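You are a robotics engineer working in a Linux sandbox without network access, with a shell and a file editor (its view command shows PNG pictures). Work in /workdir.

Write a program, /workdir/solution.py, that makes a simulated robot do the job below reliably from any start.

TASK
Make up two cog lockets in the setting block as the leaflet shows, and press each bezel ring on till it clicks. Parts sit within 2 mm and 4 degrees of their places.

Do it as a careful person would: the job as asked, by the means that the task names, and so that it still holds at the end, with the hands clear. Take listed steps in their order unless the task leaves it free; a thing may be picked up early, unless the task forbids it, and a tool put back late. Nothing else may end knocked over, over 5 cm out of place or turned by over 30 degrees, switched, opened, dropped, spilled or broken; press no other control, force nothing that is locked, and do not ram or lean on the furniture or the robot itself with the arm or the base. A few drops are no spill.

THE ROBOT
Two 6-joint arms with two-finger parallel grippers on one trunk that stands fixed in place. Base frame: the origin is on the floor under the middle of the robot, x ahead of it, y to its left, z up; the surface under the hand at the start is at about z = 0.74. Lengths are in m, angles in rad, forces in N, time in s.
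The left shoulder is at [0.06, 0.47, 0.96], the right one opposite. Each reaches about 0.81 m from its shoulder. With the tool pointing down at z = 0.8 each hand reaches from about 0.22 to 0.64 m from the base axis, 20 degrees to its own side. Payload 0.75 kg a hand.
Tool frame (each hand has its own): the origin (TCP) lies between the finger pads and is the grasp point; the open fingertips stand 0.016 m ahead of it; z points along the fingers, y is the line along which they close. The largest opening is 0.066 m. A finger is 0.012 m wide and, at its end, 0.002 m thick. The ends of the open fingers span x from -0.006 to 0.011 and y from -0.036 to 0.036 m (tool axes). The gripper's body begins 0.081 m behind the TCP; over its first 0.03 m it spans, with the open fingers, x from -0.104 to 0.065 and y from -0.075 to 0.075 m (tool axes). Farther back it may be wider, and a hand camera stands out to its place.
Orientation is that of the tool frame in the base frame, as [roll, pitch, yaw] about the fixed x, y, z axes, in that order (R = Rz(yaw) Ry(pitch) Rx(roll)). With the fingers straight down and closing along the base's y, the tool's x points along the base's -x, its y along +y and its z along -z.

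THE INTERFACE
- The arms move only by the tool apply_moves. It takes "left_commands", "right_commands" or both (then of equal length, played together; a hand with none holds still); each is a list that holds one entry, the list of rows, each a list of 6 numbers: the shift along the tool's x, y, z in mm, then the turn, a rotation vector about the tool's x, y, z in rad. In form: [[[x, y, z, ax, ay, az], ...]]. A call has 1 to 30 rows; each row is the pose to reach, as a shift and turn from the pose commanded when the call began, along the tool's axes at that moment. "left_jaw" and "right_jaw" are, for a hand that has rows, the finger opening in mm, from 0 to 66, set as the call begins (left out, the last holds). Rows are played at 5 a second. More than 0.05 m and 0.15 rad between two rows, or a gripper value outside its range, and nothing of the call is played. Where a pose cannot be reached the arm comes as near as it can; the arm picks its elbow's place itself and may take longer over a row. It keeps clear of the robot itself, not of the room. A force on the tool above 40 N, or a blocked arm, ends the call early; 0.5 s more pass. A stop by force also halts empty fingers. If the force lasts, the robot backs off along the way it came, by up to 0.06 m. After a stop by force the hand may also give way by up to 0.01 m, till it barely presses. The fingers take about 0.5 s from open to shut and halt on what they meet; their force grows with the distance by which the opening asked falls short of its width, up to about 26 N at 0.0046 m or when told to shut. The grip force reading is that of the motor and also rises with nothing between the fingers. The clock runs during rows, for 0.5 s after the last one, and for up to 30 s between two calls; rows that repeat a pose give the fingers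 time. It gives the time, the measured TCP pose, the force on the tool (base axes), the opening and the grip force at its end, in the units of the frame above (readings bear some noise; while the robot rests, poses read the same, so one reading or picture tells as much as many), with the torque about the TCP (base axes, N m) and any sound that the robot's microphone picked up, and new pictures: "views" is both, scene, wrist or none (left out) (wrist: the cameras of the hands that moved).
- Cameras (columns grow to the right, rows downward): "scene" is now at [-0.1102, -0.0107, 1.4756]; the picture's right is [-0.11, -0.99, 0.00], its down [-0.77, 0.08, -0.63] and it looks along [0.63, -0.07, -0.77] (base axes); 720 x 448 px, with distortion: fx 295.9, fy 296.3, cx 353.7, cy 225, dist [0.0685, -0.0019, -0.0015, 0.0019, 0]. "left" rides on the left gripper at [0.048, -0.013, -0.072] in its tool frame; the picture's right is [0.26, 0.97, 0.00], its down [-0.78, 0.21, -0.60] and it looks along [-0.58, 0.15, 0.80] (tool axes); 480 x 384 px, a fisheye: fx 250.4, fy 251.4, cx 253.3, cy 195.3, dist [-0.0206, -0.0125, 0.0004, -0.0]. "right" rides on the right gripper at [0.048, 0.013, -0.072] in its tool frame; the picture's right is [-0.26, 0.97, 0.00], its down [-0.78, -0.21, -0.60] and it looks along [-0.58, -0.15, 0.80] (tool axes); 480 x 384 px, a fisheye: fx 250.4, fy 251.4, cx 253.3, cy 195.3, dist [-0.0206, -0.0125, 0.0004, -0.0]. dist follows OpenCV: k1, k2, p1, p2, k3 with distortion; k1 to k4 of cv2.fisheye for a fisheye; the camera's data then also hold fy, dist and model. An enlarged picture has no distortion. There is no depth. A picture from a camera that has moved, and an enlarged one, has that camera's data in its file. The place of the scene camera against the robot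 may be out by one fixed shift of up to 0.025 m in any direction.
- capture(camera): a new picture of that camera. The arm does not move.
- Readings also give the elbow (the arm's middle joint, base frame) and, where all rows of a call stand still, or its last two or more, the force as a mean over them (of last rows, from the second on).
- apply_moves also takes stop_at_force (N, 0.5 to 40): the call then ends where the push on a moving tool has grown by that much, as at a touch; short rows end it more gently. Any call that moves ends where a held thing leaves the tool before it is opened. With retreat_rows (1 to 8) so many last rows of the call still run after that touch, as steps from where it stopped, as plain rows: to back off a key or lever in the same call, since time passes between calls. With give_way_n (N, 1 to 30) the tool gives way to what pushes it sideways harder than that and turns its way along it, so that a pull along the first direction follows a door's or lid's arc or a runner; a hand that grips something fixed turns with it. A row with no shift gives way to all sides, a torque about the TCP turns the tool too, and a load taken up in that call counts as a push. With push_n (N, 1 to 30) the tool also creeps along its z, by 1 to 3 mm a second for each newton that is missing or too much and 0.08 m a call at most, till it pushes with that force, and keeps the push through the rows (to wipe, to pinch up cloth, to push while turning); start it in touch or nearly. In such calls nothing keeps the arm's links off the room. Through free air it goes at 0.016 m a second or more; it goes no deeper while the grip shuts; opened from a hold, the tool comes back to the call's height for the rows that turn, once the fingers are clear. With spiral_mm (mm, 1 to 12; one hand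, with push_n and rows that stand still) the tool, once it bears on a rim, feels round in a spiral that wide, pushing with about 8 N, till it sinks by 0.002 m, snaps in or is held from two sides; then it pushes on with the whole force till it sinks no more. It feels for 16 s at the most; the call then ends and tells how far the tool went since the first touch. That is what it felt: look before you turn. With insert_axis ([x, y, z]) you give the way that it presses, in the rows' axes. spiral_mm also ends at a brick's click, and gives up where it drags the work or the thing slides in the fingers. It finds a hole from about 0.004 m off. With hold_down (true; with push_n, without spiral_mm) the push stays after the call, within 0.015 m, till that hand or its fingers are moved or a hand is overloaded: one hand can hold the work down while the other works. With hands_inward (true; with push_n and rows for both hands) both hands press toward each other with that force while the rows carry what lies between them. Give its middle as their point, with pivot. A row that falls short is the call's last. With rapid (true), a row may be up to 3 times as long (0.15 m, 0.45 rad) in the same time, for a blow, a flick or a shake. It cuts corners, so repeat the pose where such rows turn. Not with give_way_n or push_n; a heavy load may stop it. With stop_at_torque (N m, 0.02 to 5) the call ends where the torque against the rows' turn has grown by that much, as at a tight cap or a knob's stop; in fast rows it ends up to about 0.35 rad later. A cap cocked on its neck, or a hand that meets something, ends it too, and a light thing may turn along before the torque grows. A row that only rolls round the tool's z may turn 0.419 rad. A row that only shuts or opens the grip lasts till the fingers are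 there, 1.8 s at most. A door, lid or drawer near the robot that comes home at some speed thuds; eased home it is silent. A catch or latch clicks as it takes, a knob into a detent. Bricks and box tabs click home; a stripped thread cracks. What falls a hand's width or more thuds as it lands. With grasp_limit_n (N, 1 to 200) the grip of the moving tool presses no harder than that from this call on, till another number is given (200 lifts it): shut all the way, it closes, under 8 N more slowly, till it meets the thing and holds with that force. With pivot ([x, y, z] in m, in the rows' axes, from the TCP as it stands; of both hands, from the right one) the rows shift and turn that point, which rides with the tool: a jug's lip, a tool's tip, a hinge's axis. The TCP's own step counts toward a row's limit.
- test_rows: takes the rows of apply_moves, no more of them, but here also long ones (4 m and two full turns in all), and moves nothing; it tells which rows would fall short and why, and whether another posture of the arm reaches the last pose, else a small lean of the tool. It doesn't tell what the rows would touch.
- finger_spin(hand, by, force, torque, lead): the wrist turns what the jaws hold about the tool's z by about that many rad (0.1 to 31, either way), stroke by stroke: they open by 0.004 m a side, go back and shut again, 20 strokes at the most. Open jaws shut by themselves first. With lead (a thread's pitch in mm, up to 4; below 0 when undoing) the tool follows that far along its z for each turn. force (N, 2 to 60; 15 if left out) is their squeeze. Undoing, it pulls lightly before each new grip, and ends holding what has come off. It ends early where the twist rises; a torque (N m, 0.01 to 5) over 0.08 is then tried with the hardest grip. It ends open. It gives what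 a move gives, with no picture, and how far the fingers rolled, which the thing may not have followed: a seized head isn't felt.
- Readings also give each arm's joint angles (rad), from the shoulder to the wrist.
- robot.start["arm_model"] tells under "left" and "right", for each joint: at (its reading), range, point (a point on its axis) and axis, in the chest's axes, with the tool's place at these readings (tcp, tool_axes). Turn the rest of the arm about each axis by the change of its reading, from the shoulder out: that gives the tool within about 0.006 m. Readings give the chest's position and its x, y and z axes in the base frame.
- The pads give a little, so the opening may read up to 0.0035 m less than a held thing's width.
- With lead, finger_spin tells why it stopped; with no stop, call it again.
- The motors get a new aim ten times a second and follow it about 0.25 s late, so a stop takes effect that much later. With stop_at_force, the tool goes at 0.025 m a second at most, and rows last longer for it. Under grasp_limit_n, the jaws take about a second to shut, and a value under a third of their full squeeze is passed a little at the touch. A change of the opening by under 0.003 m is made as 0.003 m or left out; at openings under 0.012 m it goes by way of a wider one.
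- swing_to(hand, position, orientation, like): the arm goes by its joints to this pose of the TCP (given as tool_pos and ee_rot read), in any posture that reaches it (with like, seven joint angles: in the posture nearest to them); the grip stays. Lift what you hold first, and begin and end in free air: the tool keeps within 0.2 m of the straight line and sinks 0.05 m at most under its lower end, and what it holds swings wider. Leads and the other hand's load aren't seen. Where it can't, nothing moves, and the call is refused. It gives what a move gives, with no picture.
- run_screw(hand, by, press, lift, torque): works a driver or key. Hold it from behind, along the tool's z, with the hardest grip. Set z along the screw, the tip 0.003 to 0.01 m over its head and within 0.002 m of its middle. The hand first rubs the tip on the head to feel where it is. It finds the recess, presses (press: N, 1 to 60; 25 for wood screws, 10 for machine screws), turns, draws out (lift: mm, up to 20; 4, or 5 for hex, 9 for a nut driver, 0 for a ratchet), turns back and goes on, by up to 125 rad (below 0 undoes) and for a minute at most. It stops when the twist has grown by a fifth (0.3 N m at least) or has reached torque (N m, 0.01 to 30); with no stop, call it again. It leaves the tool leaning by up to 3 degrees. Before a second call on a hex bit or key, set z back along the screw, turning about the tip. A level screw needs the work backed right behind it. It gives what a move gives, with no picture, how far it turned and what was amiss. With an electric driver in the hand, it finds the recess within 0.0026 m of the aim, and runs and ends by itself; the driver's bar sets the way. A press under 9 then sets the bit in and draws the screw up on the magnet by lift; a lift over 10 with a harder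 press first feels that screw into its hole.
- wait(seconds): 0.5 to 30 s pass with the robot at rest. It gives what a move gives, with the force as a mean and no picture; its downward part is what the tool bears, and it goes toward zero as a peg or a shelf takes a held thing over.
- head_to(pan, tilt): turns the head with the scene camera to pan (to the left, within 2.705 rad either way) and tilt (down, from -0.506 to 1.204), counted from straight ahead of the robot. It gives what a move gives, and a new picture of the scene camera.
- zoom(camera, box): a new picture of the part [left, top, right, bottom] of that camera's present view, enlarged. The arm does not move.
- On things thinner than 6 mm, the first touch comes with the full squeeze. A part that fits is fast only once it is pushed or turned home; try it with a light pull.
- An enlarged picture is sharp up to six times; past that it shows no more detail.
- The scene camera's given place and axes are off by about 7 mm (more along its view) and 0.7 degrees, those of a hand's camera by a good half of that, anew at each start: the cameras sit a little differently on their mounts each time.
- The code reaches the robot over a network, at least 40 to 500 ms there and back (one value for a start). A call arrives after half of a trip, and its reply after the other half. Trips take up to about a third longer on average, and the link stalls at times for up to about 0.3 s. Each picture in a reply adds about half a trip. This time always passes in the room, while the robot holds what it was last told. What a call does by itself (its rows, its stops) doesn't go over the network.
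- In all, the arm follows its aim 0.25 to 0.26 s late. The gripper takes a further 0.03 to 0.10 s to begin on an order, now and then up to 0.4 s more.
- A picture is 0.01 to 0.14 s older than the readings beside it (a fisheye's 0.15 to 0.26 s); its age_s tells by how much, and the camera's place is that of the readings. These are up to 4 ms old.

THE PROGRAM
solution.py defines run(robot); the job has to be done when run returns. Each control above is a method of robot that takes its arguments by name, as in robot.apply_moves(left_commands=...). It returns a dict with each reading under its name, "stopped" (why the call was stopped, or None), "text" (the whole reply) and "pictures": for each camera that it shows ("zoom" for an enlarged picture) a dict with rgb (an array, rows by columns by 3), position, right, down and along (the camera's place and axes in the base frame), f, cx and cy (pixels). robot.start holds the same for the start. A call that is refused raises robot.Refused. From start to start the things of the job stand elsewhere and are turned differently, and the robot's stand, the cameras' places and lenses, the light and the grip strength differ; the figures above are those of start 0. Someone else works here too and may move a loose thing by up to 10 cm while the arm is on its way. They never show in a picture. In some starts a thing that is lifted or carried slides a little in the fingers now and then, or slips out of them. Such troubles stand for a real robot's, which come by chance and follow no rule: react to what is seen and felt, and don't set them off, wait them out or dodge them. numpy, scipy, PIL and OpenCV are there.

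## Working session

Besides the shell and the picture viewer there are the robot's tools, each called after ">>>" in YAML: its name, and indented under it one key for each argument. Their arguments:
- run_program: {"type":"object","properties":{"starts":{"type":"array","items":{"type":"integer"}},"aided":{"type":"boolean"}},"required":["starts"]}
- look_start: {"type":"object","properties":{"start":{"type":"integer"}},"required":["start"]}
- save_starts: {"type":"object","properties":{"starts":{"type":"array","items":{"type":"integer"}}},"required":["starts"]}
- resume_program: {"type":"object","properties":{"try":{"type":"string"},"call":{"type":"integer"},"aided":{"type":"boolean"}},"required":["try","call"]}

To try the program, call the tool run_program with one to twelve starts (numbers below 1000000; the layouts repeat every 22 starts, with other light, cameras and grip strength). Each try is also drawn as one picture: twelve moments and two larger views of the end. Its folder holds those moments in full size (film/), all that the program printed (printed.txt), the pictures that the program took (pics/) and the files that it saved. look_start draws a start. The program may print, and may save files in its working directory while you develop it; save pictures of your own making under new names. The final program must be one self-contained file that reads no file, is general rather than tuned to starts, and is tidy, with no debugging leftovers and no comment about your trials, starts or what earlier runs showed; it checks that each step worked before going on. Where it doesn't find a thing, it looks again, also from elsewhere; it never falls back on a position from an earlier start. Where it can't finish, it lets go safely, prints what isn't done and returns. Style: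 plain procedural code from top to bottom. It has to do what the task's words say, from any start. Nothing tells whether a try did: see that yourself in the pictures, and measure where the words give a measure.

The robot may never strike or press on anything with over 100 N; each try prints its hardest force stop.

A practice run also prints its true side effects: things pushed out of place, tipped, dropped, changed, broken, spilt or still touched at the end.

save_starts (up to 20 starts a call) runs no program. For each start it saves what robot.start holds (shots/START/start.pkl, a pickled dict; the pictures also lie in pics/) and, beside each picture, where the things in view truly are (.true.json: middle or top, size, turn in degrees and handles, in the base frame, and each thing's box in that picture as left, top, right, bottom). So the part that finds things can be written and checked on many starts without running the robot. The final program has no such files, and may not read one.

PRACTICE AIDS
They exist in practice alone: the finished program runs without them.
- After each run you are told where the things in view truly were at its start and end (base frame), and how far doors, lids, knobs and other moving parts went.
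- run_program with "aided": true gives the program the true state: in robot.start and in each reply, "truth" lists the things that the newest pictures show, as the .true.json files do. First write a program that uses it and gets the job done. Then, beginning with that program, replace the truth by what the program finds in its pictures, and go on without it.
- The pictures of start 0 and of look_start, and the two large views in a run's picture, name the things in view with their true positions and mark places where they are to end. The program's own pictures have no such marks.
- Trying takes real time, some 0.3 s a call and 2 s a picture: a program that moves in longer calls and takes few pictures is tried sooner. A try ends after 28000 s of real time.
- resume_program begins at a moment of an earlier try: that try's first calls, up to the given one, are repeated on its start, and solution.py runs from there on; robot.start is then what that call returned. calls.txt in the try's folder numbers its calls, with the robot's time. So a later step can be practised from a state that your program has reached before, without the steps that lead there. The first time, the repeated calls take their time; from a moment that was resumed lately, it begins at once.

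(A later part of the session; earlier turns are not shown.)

```bash
cd /workdir && cat src/z_run.py
```

```text
# ---------------------------------------------------------------- choosing and placing a hand

def hand_for(place, held, heading):
    """The hand's pose that puts a point, given in the hand's frame, at a place."""
    return level(place - turn(heading * UP) @ held, heading)


def heading_at(arm, place):
    """The heading that suits the wrist at a place."""
    return bearing(arm, place)[0] + arm['side'] * 0.2


def lowest(heights, hand, lean, width):
    """The height under which the hand would meet something while its fingers close on this width."""
    fingers = [(FINGER + [0, width / 2 + gap * MM, 0]) * [1, side, 1] for gap in (1.5, 5) for side in SIDES]
    points = apply(hand @ tool_in_hand(lean), np.vstack(fingers + [BODY]))
    return hand[2, 3] + np.max(height_at(heights, points) - points[:, 2])


def grip_for(heights, kind, lying, lean, heading):
    """The hand's pose for gripping a part as it lies, how much of the rim it takes, and how poor that is."""
    part = PARTS[kind]
    slope = abs(lying[:3, 2] @ turn(heading * UP)[:, 1])
    middle = apply(lying, part['edge'] / 2 * UP)
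    top = middle[2] + part['edge'] / 2 - slope * part['radius']
    grips = []
    for further in (0, 3 * MM):
        hand = hand_for(middle, [1 * MM + further, 0, 0], heading)
        hand[2, 3] = max(top - part['edge'] - part['grip'], lowest(heights, hand, lean, 2 * part['radius']) + 1.2 * MM)
        grips.append((hand, top - hand[2, 3] - further * np.tan(lean)))
    hand, bite = max(grips, key=lambda grip: grip[1])
    on_bail = kind == 'case' and abs(np.sin(heading - yaw_of(lying))) > 0.9
    return hand, bite, 3 * on_bail + 3 * slope - bite / (8 * MM) + max(0, 3 - bite / MM)


def park(arm):
    """Raises the hand and puts it aside, ahead of its shoulder."""
    aside = apply(arm['board'], arm['shoulder'] * [1, 1, 0] + [0.42, -arm['side'] * 0.04, TABLE_HEIGHT + 0.17])
    rise(arm, 80 * MM)
    travel(arm, level(aside, heading_at(arm, aside)))
    arm['parked'] = True


def awkwardness(arm, lean, places, headings):
    """How near an arm comes to a straight elbow or wrist, at which it moves less steadily."""
    try:
        angles = np.array([angles_for(dict(arm, lean=lean), hand) for hand in map(level, places, headings)])
    except Trouble:
        return np.inf
    elbow, wrist = angles[:, 2].min(), np.abs(angles[:, 3]).max()
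    return max(0, 1.2 - elbow) + 15 * max(0, 0.7 - elbow) + 0.4 * max(0, wrist - 0.6)


def plan(arms, places, twist=None, period=2 * np.pi, hindrance=lambda lean, heading: 0, limit=np.inf):
    """The arm, lean and headings that best reach these places, or None if all are poorer than limit.

    With a twist, the second heading is that far from the first, give or take a period, where the wrist allows.
    Each earlier try at the first place counts against an arm.
    """
    best = None
    for arm in sorted(arms, key=lambda arm: bearing(arm, places[0])[1]):
        tries = sum(np.hypot(*(earlier - places[0])[:2]) < 10 * MM for earlier in arm['tries'])
        for more in (*np.arange(0, 1.7, 0.2), -0.8, -1.0, -1.2):
            headings = np.array([heading_at(arm, place) for place in places])
            headings[0] += arm['side'] * more
            turning = max(0.3 * more, -0.6 * more)
            if twist is not None:
                middle = min(period / 2 - 0.05, 0.8)
                wanted = middle + wrapped(arm['side'] * (headings[0] + twist - headings[1]) - middle, period)
                headings[1] += arm['side'] * np.clip(wanted, -0.05, 1.6)
                turning += 0.1 * abs(wanted) + min(1, 2 * abs(wanted - np.clip(wanted, -0.05, 1.6)))
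            for lean in np.arange(0.15, 0.64, 0.04):
                cost = 0.7 * tries + turning + 0.4 * lean + 3 * max(0, 0.35 - lean) + hindrance(lean, headings[0])
                if cost < limit:
                    cost += awkwardness(arm, lean, places, headings)
                if cost < limit:
                    limit, best = cost, (arm, lean, headings)
    note('plan', best and best[0], round(limit, 2))
    return best


def plan_grip(arms, job, kind, side, lying, heights, limit):
    """The plan for taking a part as it lies to its seat, or None."""
    if tucked_under(job, kind, lying):
        return None
    twist = yaw_of(job['block']) - yaw_of(lying) if kind in PERIOD else None
    return plan(arms, [lying[:3, 3], seat_place(job, side) + 15 * MM * UP], twist, PERIOD.get(kind),
                lambda lean, heading: grip_for(heights, kind, lying, lean, heading)[2], limit)


def engage(arms, choice):
    """Makes a plan's arm ready and puts the other aside; tells the arm and its first heading."""
    if choice is None:
        raise Trouble('neither arm reaches the place')
    arm, lean, headings = choice
    note('choose', arm, round(lean, 2), headings)
    for other in arms:
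        rise(other)
        if other is not arm and not other['parked']:
            park(other)
    arm['parked'], arm['lean'] = False, lean
    return arm, headings[0]


def hover(arm, job, base, hand, jaw=None):
    """Brings the hand to a pose given in the frame of the board or the block, looking on the way."""
    goal = job[base] @ hand
    travel(arm, shift(max(0, CRUISE - goal[2, 3]) * UP) @ goal, jaw)
    look(arm, job)
    settle(arm, job[base] @ hand, 2.5 * MM, 2.5 * MM, give=30 * MM)
    look(arm, job)


def over_seat(arms, job, side, **wishes):
    """Brings an open hand over a pocket, and tells the arm, its heading and where the case's middle is."""
    arm, heading = engage(arms, plan(arms, [seat_place(job, side)] * 2, **wishes))
    hover(arm, job, 'block', level(pocket_place(side) + 25 * MM * UP, heading - yaw_of(job['block'])), 66 * MM)
    return arm, heading, find_pocket(close_up(arm), job, side)[:3, 3] + job['necks'][side]


def overlook(arm, job, place, spread=0.0):
    """A wide view from high over a place."""
    rise(arm, 80 * MM)
    arm['parked'], arm['lean'] = False, max(0.45, arm['lean'])
    travel(arm, level(place, heading_at(arm, place)))
    return look(arm, job, spread)


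# ---------------------------------------------------------------- finding things

def find_job(arms, job, scene=None):
    """Finds the board roughly with the head's camera and then closely with each hand's."""
    for pan in (0.2, 0, -0.3, 0.4):
        if scene is None:
            for arm in arms:
                park(arm)
            scene = arms[0]['robot'].head_to(pan=pan, tilt=0.9)['pictures']['scene']
        try:
            board = inverse(find_board(scene))
            for arm in arms:
                arm.update(board=board, to_board=board, lean=0.45)
                overlook(arm, job, np.array([-0.03, arm['side'] * 0.24, 0.16]), spread=0.06)
                arm['board'] = arm['to_board']
            return
        except Trouble as trouble:
            print(f'Looking again: {trouble}.')
            scene = None
    raise Trouble('the job board was not found')


def find_block(arms, job):
    """Finds the setting block, wherever it stands on the board."""
    place = np.array([-0.02, 0, 0.12])
    view = overlook(engage(arms, plan(arms, [place]))[0], job, place)
    if not view['block seen']:
        rings = np.vstack([moved(shift(pocket_place(side)), ring_outline()[::4]) for side in SIDES])
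        poses = np.array([[level(place, yaw) for place in grid(0, 0.12, 3 * MM)] for yaw in np.arange(-0.6, 0.61, 0.05)])
        scores = np.array([edge_scores(view, rings, row) for row in poses])
        shares, _, block = fit_board(view, dict(job, block=poses.reshape(-1, 4, 4)[scores.argmax()]), np.eye(4))
        note('find_block', None, scores.max(), shares, block[:2, 3] / MM)
        if shares[1] > 0.7:
            job['block'] = block


def look_for(arms, job, kind, guess, reach):
    """How a part lies within reach of a guess, as seen from just over it, or None."""
    place = guess[:3, 3] * [1, 1, 0] + (CLEAR + 5 * MM) * UP
    choice = plan(arms, [place], limit=6)
    if choice is None:
        return None
    arm, heading = engage(arms, choice)
    hover(arm, job, 'board', level(place, heading), 66 * MM)
    return find_part(close_up(arm), job, kind, guess, reach)


def seek(arms, job, kind, side):
    """Looks for a part all over its half of the board, on its stand and by its seat, and tells how it lies."""
    job['taken'].add((kind, side))
    poses = possible_poses(job, kind, grid(np.array([0.035, side * 0.14, 0]), 0.2, 3 * MM))
    scores = np.zeros(len(poses))
    for x, y in ((0.01, 0.07), (0.07, 0.14), (0.01, 0.22)):
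        place = np.array([x, side * y, 0.12])
        arm, _ = engage(arms, plan(arms, [place]))
        view = overlook(arm, job, place)
        note('survey', arm, kind, side, truth(arm, kind, side), view=view, truth=true_pose(kind, side), job=dict(job, taken=set(job['taken']), done=set(job['done'])))
        for top, radius in round_things(job):
            rim = circle(top, radius + 2.5 * MM, UP, 24)[:, :3]
            view = covered(view, np.vstack([rim, rim - 12 * MM * UP * (top[2] < BLOCK[3])]))
        scores = np.maximum(scores, edge_scores(view, rim_outline(kind), poses, 1.5))
    leads = [(0.45, shift(stand_place(kind, side)), 15 * MM), (0.5, shift(seat_place(job, side)), 28 * MM)]
    for _ in range(3):
        guess = poses[scores.argmax()]
        leads.append((scores.max(), guess, 12 * MM))
        scores[np.linalg.norm((poses - guess)[:, :3, 3], axis=1) < 15 * MM] = 0
    note('leads', None, *[np.r_[lead[0], lead[1][:3, 3] / MM] for lead in leads[2:]], true_pose(kind, side) is not None and true_pose(kind, side)[:3, 3] / MM)
    for _, guess, reach in sorted(leads, key=lambda lead: -lead[0]):
        lying = look_for(arms, job, kind, guess, reach)
        if lying is not None:
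            return lying
    raise Trouble(f'the {kind} was not found')


# ---------------------------------------------------------------- handling parts

def let_go(arm, by=66 * MM):
    """Opens the fingers at the start of a slow lift, while friction still holds the joints."""
    arm['load'] = None
    play(arm, [arm['command'] - [0, 0.045, 0.012, 0, 0, 0]], opening(arm) + by, stop_at_force=40)


def holds(arm, kind):
    return -6.5 * MM < opening(arm) - 2 * PARTS[kind]['radius'] < 2.5 * MM


def next_place(arms, job, kind, side, lying):
    """Where to slide a part to: the first place on its way out that is easy to grip at, or the first bend."""
    heights = height_map(job)
    way, roomy, goal = way_out(heights, kind, lying), widened(heights, 4 * MM), None
    for count, place in enumerate(resting_poses(heights, kind, way[1:]), 2):
        if np.linalg.norm(np.linspace(way[0], way[count - 1], count) - way[:count], axis=1).max() > 5 * MM:
            break
        goal = place @ level(0, yaw_of(lying))
        downhill = goal[2, 3] < max(lying[2, 3], BOARD[3]) + 0.5 * MM
        if count > 5 and downhill and plan_grip(arms, job, kind, side, goal, roomy, POOR_GRIP - 0.8):
            break
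    if goal is None:
        raise Trouble(f'the {kind} lies where it cannot be gripped')
    return goal


def slide(arms, job, kind, lying, goal):
    """Draws a part along under the shut fingertips."""
    heights, way = widened(height_map(job), 2 * MM), (goal - lying)[:3, 3]
    touch = turn(np.arctan2(way[1], way[0]) * UP) @ PARTS[kind]['touch']
    first, last = (apply(frame @ level(0, -yaw_of(frame)), touch) for frame in (lying, goal))

    def in_the_way(lean, heading):
        return sum(max(0, lowest(heights, level(place, heading), lean, 0) - place[2]) for place in (first, last)) / MM

    arm, heading = engage(arms, plan(arms, [first, last], 0, hindrance=in_the_way))
    arm['tries'].append(first)
    hover(arm, job, 'board', level(first * [1, 1, 0] + CLEAR * UP, heading), 0)
    for height in (15 * MM, 0):
        settle(arm, level(first + height * UP, heading), 1.2 * MM, 1.2 * MM)
    step = -(4 * MM + max(0, first[2] - last[2])) * UP
    for _ in range(30):
        end = arm['command'] + np.linalg.solve(hand_jacobian(arm, arm['command']), np.r_[step, 0, 0, 0])
        go(arm, ramp(arm, arm['command'], end, 3 * MM))
        short = (last - hand_now(arm)[:3, 3]) * [1, 1, 0]
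        note('  slide', arm, short / MM, round(hand_now(arm)[2, 3] / MM, 1), arm['reply'][arm['name'] + '_contact_force'])
        blocked = np.hypot(*arm['reply'][arm['name'] + '_contact_force'][:2]) > 20
        if blocked or short @ way < 2 * MM * np.linalg.norm(way):
            break
        step = short * min(0.6, 15 * MM / np.linalg.norm(short))
    rise(arm)


def fetch(arms, job, kind, side, lying):
    """Picks a part up with the arm that suits best, and tells which."""
    without = dict(job, taken=job['taken'] | {(kind, side)})
    heights, width = widened(height_map(without), 1 * MM), 2 * PARTS[kind]['radius']
    for _ in range(6):
        choice = plan_grip(arms, without, kind, side, lying, heights, POOR_GRIP)
        if choice:
            break
        goal = next_place(arms, without, kind, side, lying)
        job['taken'].add((kind, side))
        slide(arms, job, kind, lying, goal)
        note('SLID', None, lying[:3, 3] / MM, goal[:3, 3] / MM, true_pose(kind, side) is not None and true_pose(kind, side)[:3, 3] / MM, truth(None, kind, side))
        lying = look_for(arms, job, kind, goal, 20 * MM)
        if lying is None:
            raise Trouble(f'the {kind} did not slide as it should')
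    arm, heading = engage(arms, choice)
    arm['tries'].append(lying[:3, 3])
    hand = grip_for(heights, kind, lying, arm['lean'], heading)[0]
    above = max(hand[2, 3] + 22 * MM, lowest(widened(heights, 8 * MM), hand, arm['lean'], width) + 10 * MM)
    hover(arm, job, 'board', shift((above - hand[2, 3]) * UP) @ hand, width + 10 * MM)
    job['taken'].add((kind, side))
    lying = find_part(close_up(arm), job, kind, lying, 12 * MM)
    if lying is None:
        raise Trouble(f'the {kind} is not where it should be')
    hand, bite, _ = grip_for(widened(height_map(job), 1 * MM), kind, lying, arm['lean'], heading)
    note('grip', arm, hand[:3, 3] / MM, round(bite / MM, 1), truth(arm, kind, side))
    if bite < 0:
        raise Trouble(f'there is no room for the fingers by the {kind}')
    settle(arm, shift((above - hand[2, 3]) * UP) @ hand, 1.2 * MM, 1.2 * MM)
    for _ in range(3):
        settle(arm, hand, 1.2 * MM, np.clip(bite / 4, 0.6 * MM, 1.2 * MM))
        found, share = find_again(close_up(arm), kind, lying)
        error = (lying - found)[:3, 3]
        note('  check', arm, error / MM, round(share, 2))
        if share < 0.6 or np.linalg.norm(error) < 2.2 * MM:
            break
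        arm['to_board'] = shift(error) @ arm['to_board']
    if bite < 2 * MM:
        go(arm, [arm['command'] - depth * MM * upward(arm, arm['command']) for depth in (1, 2, 3)])
    set_jaw(arm, 0, 6, ease=6 * MM * (bite >= 2 * MM), grasp_limit_n=6)
    view = close_up(arm)
    held = inverse(view['hand']) @ lying
    held[1, 3] = 0
    found, share = find_again(view, kind, view['hand'] @ held)
    held = inverse(view['hand']) @ found if share > 0.55 else held
    note('lifted', arm, held[:3, 3] / MM, round(np.degrees(yaw_of(held) + heading), 1), round(share, 2), round(opening(arm) / MM, 1), truth(arm, kind, side))
    if not holds(arm, kind):
        raise Trouble(f'the fingers missed the {kind}')
    arm['load'] = dict(kind=kind, held=held, heading=choice[2][1])
    rise(arm)
    return arm


def put(arm, job, side):
    """Holds a part just over its seat and lets it go."""
    load = arm['load']
    kind = load['kind']

    def above(seat, height):
        held, heading = load['held'], load['heading']
        if kind in PERIOD:
            heading += np.clip(wrapped(yaw_of(job['block']) - yaw_of(held) - heading, PERIOD[kind]), -0.25, 0.25)
            heading += arm['side'] * max(0, arm['side'] * (heading_at(arm, seat) - heading) - 0.1)
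        height += (RING_TOP if kind == 'case' else NECK_TOP) + 3.5 * MM
        height += max(held[2, 3], np.sin(tilt_of(held)) * PARTS[kind]['radius'] - 3 * MM, 0)
        return hand_for(seat + height * UP, held[:3, 3], heading)

    mishap(arm, job, kind, side, 'way', above(seat_place(job, side), 6 * MM))
    hover(arm, job, 'block', inverse(job['block']) @ above(seat_place(job, side), 6 * MM))
    mishap(arm, job, kind, side, 'hover', above(seat_place(job, side), 6 * MM))
    for across in np.linspace(0.42, 0.9, 9) * MM:
        view = close_up(arm)
        if kind in ('disc', 'cog', 'bezel'):
            found, share = find_again(view, kind, view['hand'] @ load['held'])
            note('  held', arm, ((inverse(view['hand']) @ found) - load['held'])[:3, 3] / MM, round(share, 2))
            if share > 0.6:
                load['held'] = inverse(view['hand']) @ found
        seat = find_pocket(behind(view, load), job, side)[:3, 3] + job['necks'][side]
        miss = np.r_[(seat - apply(view['hand'], load['held'][:3, 3]))[:2], (above(seat, 0) - view['hand'])[2, 3]]
        note('over', arm, -miss / MM, round(np.degrees(yaw_of(view['hand'] @ load['held']) - yaw_of(job['block'])), 1), held=load['held'])
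        if np.hypot(*miss[:2]) < across and abs(miss[2]) < 2 * MM:
            break
        settle(arm, above(seat, 0), across - 0.05 * MM, 1.6 * MM)
    mishap(arm, job, kind, side, 'miss', above(seat, 0))
    let_go(arm)


def nudge(arms, job, kind, side, offset):
    """Closes the fingers over the middle of a seat, so that a part that has caught on its edge slides in."""
    direction = np.arctan2(offset[1], offset[0])
    arm, heading, seat = over_seat(arms, job, side, hindrance=lambda lean, heading: 2 * max(0.2, abs(np.cos(heading - direction))))
    closing, offset = turn(heading * UP)[:, 1], np.r_[offset, 0]
    middle = seat + offset - closing * np.clip(offset @ closing, -9 * MM, 9 * MM)
    first = NECK_GRIP if kind == 'case' else NECK_TOP + PARTS[kind]['edge'] / 2 + 0.4 * MM
    for height in first + MM * np.array([0, 0.6, 1.2]):
        settle(arm, level(middle + height * UP, heading), 1 * MM, 0.5 * MM)
        set_jaw(arm, 37 * MM, 8, ease=6 * MM, grasp_limit_n=6)
        caught_neck = opening(arm) > 2 * NECK_RADIUS - 3 * MM
        note('nudged', arm, (hand_now(arm)[:3, 3] - seat) / MM, round(opening(arm) / MM, 1), round(np.degrees(heading - direction)))
        let_go(arm)
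        if kind == 'case' or not caught_neck:
            break
    return arm


def twist(arms, job, side, angle):
    """Turns a case in its pocket, by the last joint alone."""
    angle = np.clip(angle, -0.25, 0.25)
    arm, heading, seat = over_seat(arms, job, side, twist=angle)
    settle(arm, level(seat + NECK_GRIP * UP, heading), 0.8 * MM, 0.8 * MM)
    set_jaw(arm, 0, 6, ease=6 * MM, grasp_limit_n=6)
    goal = yaw_of(hand_now(arm)) + angle
    for _ in range(8):
        short = goal - yaw_of(hand_now(arm))
        note('  twist', arm, round(np.degrees(short), 1), (hand_now(arm)[:3, 3] - seat) / MM, round(opening(arm) / MM, 1))
        if short * np.sign(angle) < 0.004:
            break
        go(arm, [arm['command'] + [0, 0, 0, 0, 0, short / hand_jacobian(arm, arm['command'])[5, 5]]])
    let_go(arm)
    return arm


def press(arms, job, side):
    """Presses a bezel straight down with both fingertips, and tells the arm and whether it clicked."""
    arm, heading, seat = over_seat(arms, job, side)
    set_jaw(arm, 42 * MM, grasp_limit_n=200)
    settle(arm, level(seat + 19.5 * MM * UP, heading), 0.8 * MM, 1.2 * MM)
    jacobian = hand_jacobian(arm, arm['command'])
    path = [arm['command'], arm['command'] - (hand_now(arm)[2, 3] - seat[2] - 14 * MM) * upward(arm, arm['command'])]
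    play(arm, ramp(arm, *path, 1.5 * MM) + [path[-1]] * 3)
    for force in (10, 15, 20, 24, 28, 32, 35, 35):
        if arm['reply'].get('heard') or arm['reply']['stopped']:
            break
        felt = arm['to_board'][:3, :3] @ arm['reply'][arm['name'] + '_mean force']
        note('push', arm, force, felt, (hand_now(arm)[:3, 3] - seat) / MM)
        path.append(path[-1] + jacobian[:3].T @ ((felt - force * UP) * [0.25, 0.25, 0.9]) / STIFFNESS)
        play(arm, ramp(arm, *path[-2:], 2 * MM) + [path[-1]] * 3)
    clicked = 'snap' in str(arm['reply'].get('heard'))
    note('pressed', arm, arm['reply'].get('heard'), arm['reply'].get(arm['name'] + '_mean force'), truth(arm, 'bezel', side))
    play(arm, path[:1] if arm['reply']['stopped'] else path[::-1])
    rise(arm, seat[2] + 25 * MM)
    set_jaw(arm, 66 * MM)
    return arm, clicked


# ---------------------------------------------------------------- the job

def make_sure(arms, arm, job, kind, side):
    """Sees to it that a part at its seat is right in and square with the block; false if it is not there."""
    if kind != 'bezel' or (kind, side) not in job['done']:
        job['done'].discard((kind, side))
        offset = inspect(close_up(arm), job, kind, side)
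        for _ in range(5):
            if offset is not None and offset.any():
                arm = nudge(arms, job, kind, side, offset)
                offset = inspect(close_up(arm), job, kind, side)
        if offset is None or offset.any():
            return False
        if kind == 'bezel':
            arm, clicked = press(arms, job, side)
            if not clicked:
                return False
        job['done'].add((kind, side))
    for _ in range(12):
        turns = find_turns(close_up(arm), job, side)
        if np.abs(turns).max() < np.radians(2.2) or abs(turns.mean()) < np.radians(0.8):
            break
        arm = twist(arms, job, side, -turns.mean())
    if np.abs(turns).max() > np.radians(4) and kind == 'bezel':
        print(f'Not right: the {SIDES[side]} locket is turned by {np.degrees(np.abs(turns).max()):.0f} degrees.')
    return True


def set_part(arms, job, kind, side):
    """Brings a part into its seat from wherever it lies, and tells whether that worked."""
    lying, upset = level(stand_place(kind, side), 0), False
    for _ in range(8):
        try:
            if upset:
                find_job(arms, job)
                find_block(arms, job)
            carriers = [arm for arm in arms if arm['load']]
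            if not carriers and (kind, side) in job['taken']:
                if make_sure(arms, over_seat(arms, job, side)[0], job, kind, side):
                    return True
            upset = False
            if carriers:
                arm, = carriers
            else:
                arm = fetch(arms, job, kind, side, seek(arms, job, kind, side) if lying is None else lying)
            put(arm, job, side)
            if make_sure(arms, arm, job, kind, side):
                return True
        except Trouble as trouble:
            print(f'The {SIDES[side]} {kind}: {trouble}.')
            note('TROUBLE', None, str(trouble)[:90])
            upset = True
            for arm in arms:
                if not arm['parked'] and not (arm['load'] and holds(arm, kind)):
                    let_go(arm, 8 * MM)
        lying = None
    return False


def put_back(arms, job, side):
    """Sets a part that is still in a hand back on its stand."""
    for arm in arms:
        if arm['load']:
            kind, held = arm['load']['kind'], arm['load']['held']
            place = stand_place(kind, side) + 2 * MM * UP
            try:
                rise(arm)
                hand = hand_for(place, held[:3, 3], heading_at(arm, place))
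                travel(arm, shift((CRUISE - hand[2, 3]) * UP) @ hand)
                settle(arm, shift(15 * MM * UP) @ hand, 2 * MM, 2 * MM, give=30 * MM)
                settle(arm, hand, 1.5 * MM, 1.5 * MM)
            except Trouble as trouble:
                print(f'The {kind} could not be put back: {trouble}.')
            let_go(arm)


def run(robot):
    arms = [make_arm(robot, name) for name in SIDES.values()]
    job = dict(board=np.eye(4), block=np.eye(4), taken=set(), done=set(), necks={side: np.zeros(3) for side in SIDES})
    sides = list(SIDES)
    try:
        find_job(arms, job, robot.start['pictures']['scene'])
        for arm in arms:
            find_fingers(arm)
        find_block(arms, job)
        for kind in PARTS:
            for side in list(sides):
                note('PART', None, kind, side, max(arm['reply']['time_s'] for arm in arms))
                if not set_part(arms, job, kind, side):
                    note('FAILED', None, kind, side, truth(None, kind, side))
                    put_back(arms, job, side)
                    sides.remove(side)
                note('SEATED', None, truth(None, kind, side))
    except Trouble as trouble:
        print(f'Stopped: {trouble}.')
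    for arm in arms:
        try:
            park(arm)
        except Trouble as trouble:
            print(f"The {arm['name']} hand may not be clear: {trouble}.")
    for side, name in SIDES.items():
        missing = [kind for kind in PARTS if (kind, side) not in job['done']]
        print(f'Not done: the {name} locket still needs its ' + ', '.join(missing) + '.' if missing else f'The {name} locket is made up.')
```

```bash
cd /workdir && cat src/bb_room.py src/c_arm.py src/d_look.py
```

```text
# ---------------------------------------------------------------- what stands on the board

def seat_place(job, side):
    return apply(job['block'], pocket_place(side))


def round_things(job):
    """The middle of the top and the radius of each known round thing; later ones lie over earlier ones."""
    for side in SIDES:
        seat = seat_place(job, side)
        yield from [(seat + RING_TOP * UP, RING_RADIUS), (seat, POCKET_RADIUS)]
        for kind, part in PARTS.items():
            yield stand_place(kind, side) + part['hollow'] * UP, part['post']
            if (kind, side) not in job['taken']:
                yield stand_place(kind, side) + part['edge'] * UP, part['radius']
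            if (kind, side) in job['done']:
                yield seat + (part['seat'] + part['edge']) * UP, part['radius']
                if kind == 'case':
                    yield from [(seat + NECK_TOP * UP, NECK_RADIUS), (seat + PARTS['disc']['seat'] * UP, NECK_BORE)]


def height_map(job):
    """The heights of all that is known, on a grid of 1 mm about the board's origin."""
    x, y = MM * (np.indices((1001, 1001)) - 500)
    heights = np.zeros(x.shape)
    for frame, (near, far, half, top) in ((job['board'], BOARD), (job['block'], BLOCK)):
        ahead, aside, _ = np.moveaxis(apply(inverse(frame), np.dstack([x, y, 0 * x])), -1, 0)
        heights[(ahead > near) & (ahead < far) & (np.abs(aside) < half)] = top
    for top, radius in round_things(job):
        heights[np.hypot(x - top[0], y - top[1]) < radius] = top[2]
    return heights


def height_at(heights, points):
    cells = np.clip(np.round(points / MM).astype(int) + 500, 0, 1000)
    return heights[cells[..., 0], cells[..., 1]]


def widened(heights, margin):
    size = 2 * round(margin / MM) + 1
    return cv2.dilate(heights, cv2.getStructuringElement(cv2.MORPH_ELLIPSE, (size, size)))


def resting_poses(heights, kind, places):
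    """For each place, the lowest pose of a part with its middle over it, level or leaning."""
    part = PARTS[kind]
    underside = np.vstack([circle(part['hollow'] * (share < 0.9) * UP, share * part['radius'], UP, 24)[:, :3]
                           for share in (0.55, 0.8, 0.98)])
    leans = [lean for tilt in np.arange(0.09, 0.85, 0.09) for lean in circle(0, tilt, UP, 16)[:, :3]]
    poses = np.tile(shift(UP), (len(places), 1, 1))
    poses[:, :2, 3] = places[:, :2]
    for rotation in map(turn, [np.zeros(3)] + leans):
        points = underside @ rotation.T
        height = (height_at(heights, places[:, None] + points) - points[:, 2]).max(1)
        lower = height < poses[:, 2, 3] - 0.02 * MM
        poses[lower, :3, :3], poses[lower, 2, 3] = rotation, height[lower]
    return poses


def possible_poses(job, kind, places):
    """The poses in which a part may lie at these places, on the parts that wait on their stands or under them."""
    over = resting_poses(height_map(job), kind, places)
    under = resting_poses(height_map(dict(job, taken=ALL_PARTS)), kind, places)
    return np.vstack([over, under[under[:, 2, 3] < over[:, 2, 3] - 1 * MM]])


def tucked_under(job, kind, lying):
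    """Whether a part reaches under one that waits on its stand, and would lift that off."""
    edge = apply(lying, np.vstack([rim_outline(kind), part_outline(kind)])[:, :3])
    for other, side in ALL_PARTS - job['taken']:
        x, y, z = (edge - stand_place(other, side)).T
        if np.any((np.hypot(x, y) < PARTS[other]['radius']) & (z < 0)):
            return True
    return False


def way_out(heights, kind, lying):
    """Places along the roomiest way from a part to a little beyond the board's near edge."""
    radius, (x, y) = PARTS[kind]['radius'], MM * (np.indices(heights.shape) - 500)
    floor = max(BOARD[3], lying[2, 3] - radius * np.sin(tilt_of(lying)))
    room = MM * distance_transform_edt(heights < floor + 4 * MM) - radius
    remote = np.maximum(x - 80 * MM, np.abs(y) - 255 * MM)
    toll = 1 + np.maximum(0, 4 - room / (2 * MM)) ** 2 + np.maximum(0, remote / MM)
    cost = np.where(x < BOARD[0] - 10 * MM, 0, 1e9)
    for _ in range(150):
        cost = np.minimum(cost, toll - widened(-cost, 3 * MM))
    places = [lying[:3, 3]]
    while height_at(cost, places[-1]) > 0 and len(places) < 150:
        steps = circle(0, -3 * MM, UP, 24)[:, :3]
        places.append(places[-1] + steps[height_at(cost, places[-1] + 2 * steps).argmin()])
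    return np.array(places)


# ---------------------------------------------------------------- arms
# A hand's frame lies midway between the lowest corners of its leaning fingers; it is level, with
# x the way the fingers lean and y the line along which they close.

def tool_in_hand(lean):
    rotation = turn([0, -lean, 0]) @ np.diag([1.0, -1.0, -1.0])
    return pose(rotation, -rotation @ CORNER)


def read_tool(reply, name):
    return pose(Rotation.from_euler('xyz', reply[name + '_ee_rot']).as_matrix(), reply[name + '_tool_pos'])


def forward(arm, angles):
    """The tool's pose at these joint angles, and its Jacobian."""
    frame, axes, points = arm['chest'], [], []
    for axis, point, change in zip(arm['axes'], arm['points'], angles - arm['zero']):
        axes.append(frame[:3, :3] @ axis)
        points.append(apply(frame, point))
        frame = frame @ motion(np.r_[0, 0, 0, axis * change], point)
    frame = frame @ arm['tool']
    return frame, np.hstack([np.cross(axes, frame[:3, 3] - points), axes]).T


def joint_angles(arm, tool, angles):
    """The joint angles, near those given, that put the tool at this pose."""
    for _ in range(100):
        frame, jacobian = forward(arm, angles)
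        error = np.r_[tool[:3, 3] - frame[:3, 3], turn_vector(tool[:3, :3] @ frame[:3, :3].T)]
        if np.abs(error).max() < 1e-6:
            return angles
        step = np.linalg.solve(jacobian.T @ jacobian + 1e-7 * np.eye(6), jacobian.T @ error)
        angles = angles + step * min(1, 0.3 / np.abs(step).max())
    raise Trouble(f"the {arm['name']} arm cannot reach its goal")


def read_angles(arm, reply):
    name = arm['name']
    return joint_angles(arm, read_tool(reply, name), np.array(reply[name + '_joint angles'])[JOINTS])


def make_arm(robot, name):
    start = robot.start
    model = start['arm_model'][name]
    axes = np.array(model['axis'])[JOINTS]
    left, _, right = np.linalg.svd(np.array(model['tool_axes']).T)
    arm = dict(robot=robot, name=name, side=1 if name == 'left' else -1, reply=start,
               chest=pose(np.array(start['chest axes']).T, start['chest position']),
               axes=axes / np.linalg.norm(axes, axis=1)[:, None], points=np.array(model['point'])[JOINTS],
               zero=np.array(model['at'])[JOINTS], tool=pose(left @ right, model['tcp']),
               fingers=np.eye(4), lag=np.zeros(6), lean=0.45, load=None, parked=False, tries=[])
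    arm['board'] = arm['to_board'] = shift(-TABLE_HEIGHT * UP)
    arm['shoulder'] = apply(arm['chest'], arm['points'][1])
    arm['command'] = read_angles(arm, start)
    arm['mount'] = inverse(read_tool(start, name)) @ camera_pose(start['pictures'][name])
    return arm


def opening(arm):
    return arm['reply'][arm['name'] + '_grip_width']


def hand_in_tool(arm):
    return arm['fingers'] @ inverse(tool_in_hand(arm['lean']))


def hand_now(arm):
    return arm['to_board'] @ read_tool(arm['reply'], arm['name']) @ hand_in_tool(arm)


def camera_now(arm):
    return arm['to_board'] @ read_tool(arm['reply'], arm['name']) @ arm['mount']


def bearing(arm, place):
    """The direction from the arm's shoulder to a place on the board, and the distance."""
    x, y, _ = place - apply(arm['board'], arm['shoulder'])
    return np.arctan2(y, x), np.hypot(x, y)


def angles_for(arm, hand):
    """The joint angles for a hand's pose on the board, with the camera on the far side."""
    tool = inverse(arm['to_board']) @ hand @ inverse(hand_in_tool(arm))
    x, y, _ = tool[:3, 3] - arm['shoulder']
    angles = joint_angles(arm, tool, np.array([-arm['side'] * np.arctan2(y, x), 0.9, 1.2, 0, 0.9, -2.8]))
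    return angles + [0, 0, 0, 0, 0, 2 * np.pi * (angles[5] < -3.5)]


def play(arm, path, jaw=None, **options):
    """Commands the arm through these joint angles, a row for each."""
    name = arm['name']
    if jaw is not None:
        options[name + '_jaw'] = float(np.clip(jaw / MM, 0, 66))
    for first in range(0, len(path), 24):
        piece, origin = path[first:first + 24], inverse(forward(arm, arm['command'])[0])
        steps = [origin @ forward(arm, angles)[0] for angles in piece]
        rows = [np.r_[step[:3, 3] / MM, turn_vector(step[:3, :3])].tolist() for step in steps]
        try:
            arm['reply'] = arm['robot'].apply_moves(**{name + '_commands': [rows]}, **options)
        except arm['robot'].Refused as refusal:
            raise Trouble(f'a move of the {name} arm was refused: {refusal}')
        arm['command'] = piece[-1]
        if arm['reply']['stopped'] or 'out of reach' in arm['reply']['text']:
            arm['command'] = read_angles(arm, arm['reply'])
            return False
    return True


def ramp(arm, start, end, step=25 * MM):
    """Joint angles from start to end in rows short enough."""
    a, b = forward(arm, start)[0], forward(arm, end)[0]
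    count = int(np.ceil(max(1, np.linalg.norm(a[:3, 3] - b[:3, 3]) / step, np.abs(end - start).sum() / 0.14)))
    return list(np.linspace(start, end, count + 1)[1:])


def go(arm, path, jaw=None):
    """Moves the arm from where it is through these joint angles, which must not end in a stop."""
    if not play(arm, ramp(arm, arm['command'], path[0]) + path[1:], jaw):
        raise Trouble(f"the {arm['name']} arm was stopped: {arm['reply']['stopped'] or 'out of reach'}")


def travel(arm, hand, jaw=None):
    """Moves the hand to a pose; friction may leave it some 0.02 m higher or lower."""
    go(arm, [angles_for(arm, hand) + arm['lag']], jaw)


def upward(arm, angles):
    """How the joints turn for each metre that the hand rises."""
    return np.linalg.solve(hand_jacobian(arm, angles), [0, 0, 1, 0, 0, 0])


def rise(arm, height=CLEAR):
    """Lifts the hand until it reads as at least this high over the table."""
    for lead, more in ((1, -8 * MM), (0, 4 * MM), (0, 4 * MM), (0, 4 * MM)):
        short, start = height - hand_now(arm)[2, 3], arm['command'] + lead * LIFT
        if short > 0:
            go(arm, [start] + ramp(arm, start, start + max(0, short + more) * upward(arm, start)))


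def descend(arm, hand):
    """Lifts the hand a little and lowers it onto a pose, so that the joints lag alike each time."""
    low = angles_for(arm, hand) + arm['lag']
    up = upward(arm, low - arm['lag'])
    go(arm, [low + LIFT, low + LIFT + 7 * MM * up] + [low + height * up for height in DESCENT])
    return hand[:3, 3] - hand_now(arm)[:3, 3]


def hand_jacobian(arm, angles):
    tool, jacobian = forward(arm, angles)
    lever = tool[:3, :3] @ hand_in_tool(arm)[:3, 3]
    axes = arm['to_board'][:3, :3]
    return np.vstack([axes @ (jacobian[:3] + np.cross(jacobian[3:].T, lever).T), axes @ jacobian[3:]])


def settle(arm, hand, across, along, give=4 * MM):
    """Descends onto a pose again and again, learning the joints' lag, until the hand reads as there.

    It ends early where the hand stays too high though told to go lower by give: it rests on something.
    The waist sticks when it is to turn very little, so the other joints make up for it.
    """
    goal, before = angles_for(arm, hand), arm['lag']
    jacobian = hand_jacobian(arm, goal) * np.array([1, 1, 1, 0.02, 0.02, 0.02])[:, None]
    for _ in range(25):
        miss = descend(arm, hand)
        note('   settle', arm, -miss / MM, arm['lag'] * 1000)
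        if miss[2] < -along and jacobian[2] @ (before - arm['lag']) > give:
            arm['lag'] = before
            note('BLOCKED', arm, -miss / MM)
            return
        change = np.linalg.lstsq(jacobian[:, 1:], jacobian @ (goal - read_angles(arm, arm['reply'])), rcond=None)[0]
        arm['lag'] = arm['lag'] + np.r_[0, change] * (0.9 if np.linalg.norm(miss) > 3 * MM else 0.35)
        if np.hypot(*miss[:2]) < across and abs(miss[2]) < along:
            return


def set_jaw(arm, jaw, rows=2, ease=0.0, **options):
    """Moves the fingers; ease takes that much of the downward pull off the shoulder and elbow."""
    play(arm, [arm['command'] + ease * upward(arm, arm['command']) * [0, 1, 1, 0, 0, 0]] * rows, jaw, **options)


# ---------------------------------------------------------------- looking

def take_view(arm, picture):
    """A hand camera's picture with the camera's and the hand's pose and the pixels that are hidden."""
    hidden = finger_mask(picture, inverse(arm['fingers']) @ arm['mount'], opening(arm))
    return dict(picture=picture, camera=camera_now(arm), hand=hand_now(arm), hidden=hidden)


def close_up(arm):
    """An enlarged view of what lies between the fingers."""
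    view = take_view(arm, arm['robot'].zoom(camera=arm['name'], box=ZOOM_BOX)['pictures']['zoom'])
    note('close_up', arm, view=view)
    return view


def covered(view, points):
    """The same view with the pixels of a convex thing hidden as well."""
    pixels = project(view['picture'], apply(inverse(view['camera']), points)).clip(-5000, 5000)
    return dict(view, hidden=cv2.fillConvexPoly(np.uint8(view['hidden']), cv2.convexHull(pixels.astype(np.int32)), 1) > 0)


def behind(view, load):
    """The same view with the pixels of a held part hidden as well."""
    part = PARTS[load['kind']]
    return covered(view, apply(view['hand'] @ load['held'], circle(part['edge'] * UP, part['radius'] + 0.8 * MM, UP)[:, :3]))


def locate(view, outline, guess, depth=2 * MM, reaches=(10, 6, 4, 3)):
    """The pose of a thing that lies near a guess, and the share of its outline that fits."""
    tip = min(0.08, tilt_of(guess))
    slack = [3 * MM, 3 * MM, depth + tip * 20 * MM, tip, tip, 0.05]
    (change,), (share,) = fit_outlines(view, [(moved(guess, outline), guess[:3, 3], slack)], reaches)
    note('  locate', None, round(share, 2), (change @ guess)[:3, 3] / MM, round(np.degrees(yaw_of(change @ guess)), 1), round(np.degrees(tilt_of(change @ guess))), outline=moved(change @ guess, outline))
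    return change @ guess, share


def fit_board(view, job, offset):
    """How far off a view's camera is, how the block stands, and the shares of both that fit."""
    eye = apply(offset, view['camera'][:3, 3])
    board = board_outline(job['taken'], eye), apply(offset @ view['camera'], [0, 0, 0.11]), [0.01] * 3 + [0.05] * 3
    block = far_side(moved(job['block'], block_outline()), eye), job['block'][:3, 3], [6 * MM, 6 * MM, 0, 0, 0, 0.05]
    changes, shares = fit_outlines(dict(view, camera=offset @ view['camera']), [board, block], (30, 30, 20, 12, 6, 4, 3))
    return shares, inverse(changes[0]) @ offset, inverse(changes[0]) @ changes[1] @ job['block']


def look(arm, job, spread=0.0):
    """Finds from a wide view where the hand truly is over the board, and where the block stands."""
    view = take_view(arm, arm['robot'].capture(camera=arm['name'])['pictures'][arm['name']])
    if arm['load']:
        view = behind(view, arm['load'])
    for reach in (spread, spread + 0.04):
        fits = [fit_board(view, job, shift(offset)) for offset in grid(np.zeros(3), reach, 0.02)]
        shares, error, block = max(fits, key=lambda fit: fit[0])
        if shares[0] > 0.7:
            break
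    note('look', arm, np.array(shares), (error @ view['hand'] - view['hand'])[:3, 3] / MM, np.degrees(turn_vector(error[:3, :3])), 'block', block[:2, 3] / MM, round(np.degrees(yaw_of(block)), 1), view=dict(view), error=error, taken=set(job['taken']), block=job['block'])
    if shares[0] < (0.75 if spread else 0.5):
        raise Trouble('the board was not recognised')
    arm['to_board'] = error @ arm['to_board']
    if shares[1] > 0.7:
        job['block'] = block
    return {**view, 'camera': camera_now(arm), 'hand': hand_now(arm), 'block seen': shares[1] > 0.7}


def find_fingers(arm):
    """Measures where the fingers are against the hand's camera, over the bare table."""
    arm['lean'] = 0.15
    for aside, height in ((0.26, 0.12), (0.18, 0.12), (0.26, 0.16), (0.32, 0.14)):
        place = np.array([-0.135, arm['side'] * aside, height])
        hand = level(place, bearing(arm, place)[0] + arm['side'] * 0.25)
        travel(arm, shift(0.08 * UP) @ hand, jaw=45 * MM)
        travel(arm, hand)
        picture = arm['robot'].zoom(camera=arm['name'], box=ZOOM_BOX)['pictures']['zoom']
        view = dict(picture=picture, camera=arm['mount'], hidden=np.zeros(picture['rgb'].shape[:2], bool))
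        fingers = finger_outline(opening(arm)), CORNER, [6 * MM] * 3 + [0.01] * 3
        (change,), (share,) = fit_outlines(view, [fingers], (45, 45, 30, 20, 10, 6, 4, 3))
        note('fingers', arm, share, (apply(change, CORNER) - CORNER) / MM)
        if share > 0.8:
            arm['fingers'] = change
            return
    raise Trouble(f"the {arm['name']} fingers were not recognised")


def find_pocket(view, job, side):
    """The pose of the middle of a pocket's floor."""
    eye = apply(inverse(job['block']), view['camera'][:3, 3])
    edges = moved(shift(-pocket_place(side)), far_side(rectangle(BLOCK, TO_BLUE + TO_LIGHT), eye))
    guess = job['block'] @ shift(pocket_place(side))
    pocket, share = locate(view, np.vstack([ring_outline(), edges]), guess, reaches=(14, 8, 6, 4, 3))
    if share < 0.4:
        raise Trouble('the pocket was not recognised')
    return pocket


def find_part(view, job, kind, guess, reach):
    """How a part lies within reach of a guess, or None."""
    rim, places = rim_outline(kind), grid(guess[:3, 3], reach, 1 * MM)
    if kind in INSIDE:
        places = places[np.min([np.hypot(*(places - seat_place(job, side))[:, :2].T) for side in SIDES], 0) > 4 * MM]
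    poses = possible_poses(job, kind, places)
    likely = poses[np.argsort(-edge_scores(view, rim, poses))[:12]]
    rough, share = locate(view, rim, likely[0], depth=1 * MM)
    fits = [locate(view, outline, best_turn(view, outline, start, PERIOD.get(kind, 0))[0], depth=1 * MM)
            for outline in faces(kind) for start in (guess, rough, *likely)]
    fine, fine_share = max(fits, key=lambda fit: round(fit[1], 1))
    note('find_part', None, kind, round(share, 2), round(fine_share, 2), fine[:3, 3] / MM, round(np.degrees(tilt_of(fine))), near=guess[:3, 3], guess=guess, reach=reach, job=dict(job, taken=set(job['taken']), done=set(job['done'])))
    return fine if fine_share > (0.4 if kind == 'cog' else 0.67) else rough if share > 0.6 else None


def find_again(view, kind, guess):
    """The pose of a part that lies within 9 mm of a guess, and the share of its outline that fits."""
    fits = [locate(view, outline, guess, reaches=(14, 8, 6, 4, 3)) for outline in faces(kind)]
    if max(share for _, share in fits) < 0.6:
        poses = np.array([shift(step) @ guess for step in grid(np.zeros(3), 9 * MM, 0.7 * MM)])
        fits = [locate(view, outline, poses[edge_scores(view, outline, poses).argmax()]) for outline in faces(kind)]
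    return max(fits, key=lambda fit: fit[1])


def find_offset(view, job, kind, seat):
    """How far off its seat a part lies that has caught on the neck, and how clear its rim is there."""
    rim, places = rim_outline(kind), grid(seat, 21 * MM, 1 * MM)
    rim[:, 6:] = {'disc': TO_BLUE, 'cog': OFF_COPPER, 'lens': -TO_BLUE}[kind]
    poses = resting_poses(height_map(job), kind, places[np.linalg.norm(places - seat, axis=1) > 1.5 * MM])
    scores = edge_scores(view, rim, poses, 1.5)
    return (poses[scores.argmax(), :3, 3] - seat)[:2], scores.max()


def inspect(view, job, kind, side):
    """How far a part lies off its seat, in x and y: zero where it is in, None where it is not there."""
    pocket = find_pocket(view, job, side)[:3, 3]
    neck, clear = find_neck(view, pocket)
    play_room = np.linalg.norm(neck - pocket)
    if clear > 0.5 and play_room < 1 * MM and kind != 'bezel':
        job['necks'][side] = neck - pocket
    seat = pocket + job['necks'][side]
    note('inspect', None, kind, side, round(clear, 2), (neck - pocket) / MM, truth(None, kind, side), seat=seat, pocket=pocket, truth=true_pose(kind, side), job=dict(job, taken=set(job['taken']), done=set(job['done'])))

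    def against_ring(height, inner, outer, rise):
        white = np.median(band_tones(view, pocket + RING_TOP * UP, 28, 30, rise))
        return band_tones(view, seat + height * UP, inner, outer, rise) - white

    if kind == 'case':
        light = np.percentile(against_ring(7 * MM, 2, 17, TO_LIGHT), 15)
        note('  light', None, round(light, 2))
        if clear > 0.4 and play_room < 1.4 * MM and light > -0.71:
            return np.zeros(2)
        neck, clear = find_neck(view, pocket + 2 * MM * UP, 8 * MM)
        bail = best_turn(view, bail_outline(), level(neck, 0), PERIOD[kind])[1]
        note('  offset', None, (neck - pocket) / MM, round(clear, 2), round(bail, 2))
        return (neck - pocket)[:2] if clear > 0.25 and (light > -0.71 or bail > 0.5) else None
    blue, red = (np.median(against_ring(7 * MM, 2, 15, rise)) for rise in (TO_BLUE, TO_RED))
    note('  tones', None, round(blue, 2), round(red, 2))
    if not {'disc': blue < -0.35, 'cog': red > 0.36, 'lens': blue > -0.6, 'bezel': clear < 0.4}[kind]:
        return None
    if kind == 'bezel':
        found, share = locate(view, part_outline(kind), level(seat + 9.5 * MM * UP, 0))
        return np.zeros(2) if share > 0.5 and np.hypot(*(found[:3, 3] - seat)[:2]) < 2.6 * MM else None
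    offset, score = find_offset(view, job, kind, seat)
    if kind == 'lens':
        band, limit = against_ring(7.7 * MM, 18, 22, TO_BLUE), blue - 0.13
    else:
        band, limit = against_ring(NECK_TOP, 21, 22.3, TO_BLUE), -0.45
    margin = uniform_filter1d(band.mean(0), 8, mode='wrap').min() - limit
    note('  offset', None, offset / MM, round(score, 2), round(margin, 2))
    return offset * (margin < 0 or kind == 'lens' and score > 0.22)


def find_turns(view, job, side):
    """How far the case, and the cog if it is in, are turned against the block."""
    seat = find_pocket(view, job, side) @ shift(job['necks'][side])
    centre = seat
    if ('bezel', side) in job['done']:
        found, share = locate(view, part_outline('bezel'), seat @ shift(8 * MM * UP), depth=4 * MM)
        centre = level(found[:3, 3] * [1, 1, 0] + seat[:3, 3] * UP, yaw_of(seat)) if share > 0.6 else seat
    bail, score = best_turn(view, bail_outline(), centre, PERIOD['case'], 0.004)
    if score < 0.3:
        raise Trouble("the case's bail was not recognised")
    turns = [yaw_of(inverse(seat) @ bail)]
    if ('cog', side) in job['done']:
        guess, _ = best_turn(view, windows_outline(), centre @ shift(PARTS['cog']['seat'] * UP), PERIOD['cog'])
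        cog, share = locate(view, windows_outline(), guess, depth=4 * MM)
        turns += [yaw_of(inverse(seat) @ cog)] * int(share > 0.6)
    note('turns', None, side, round(score, 2), np.degrees(turns), truth(None, 'case', side), truth(None, 'cog', side))
    return np.array(turns)
```

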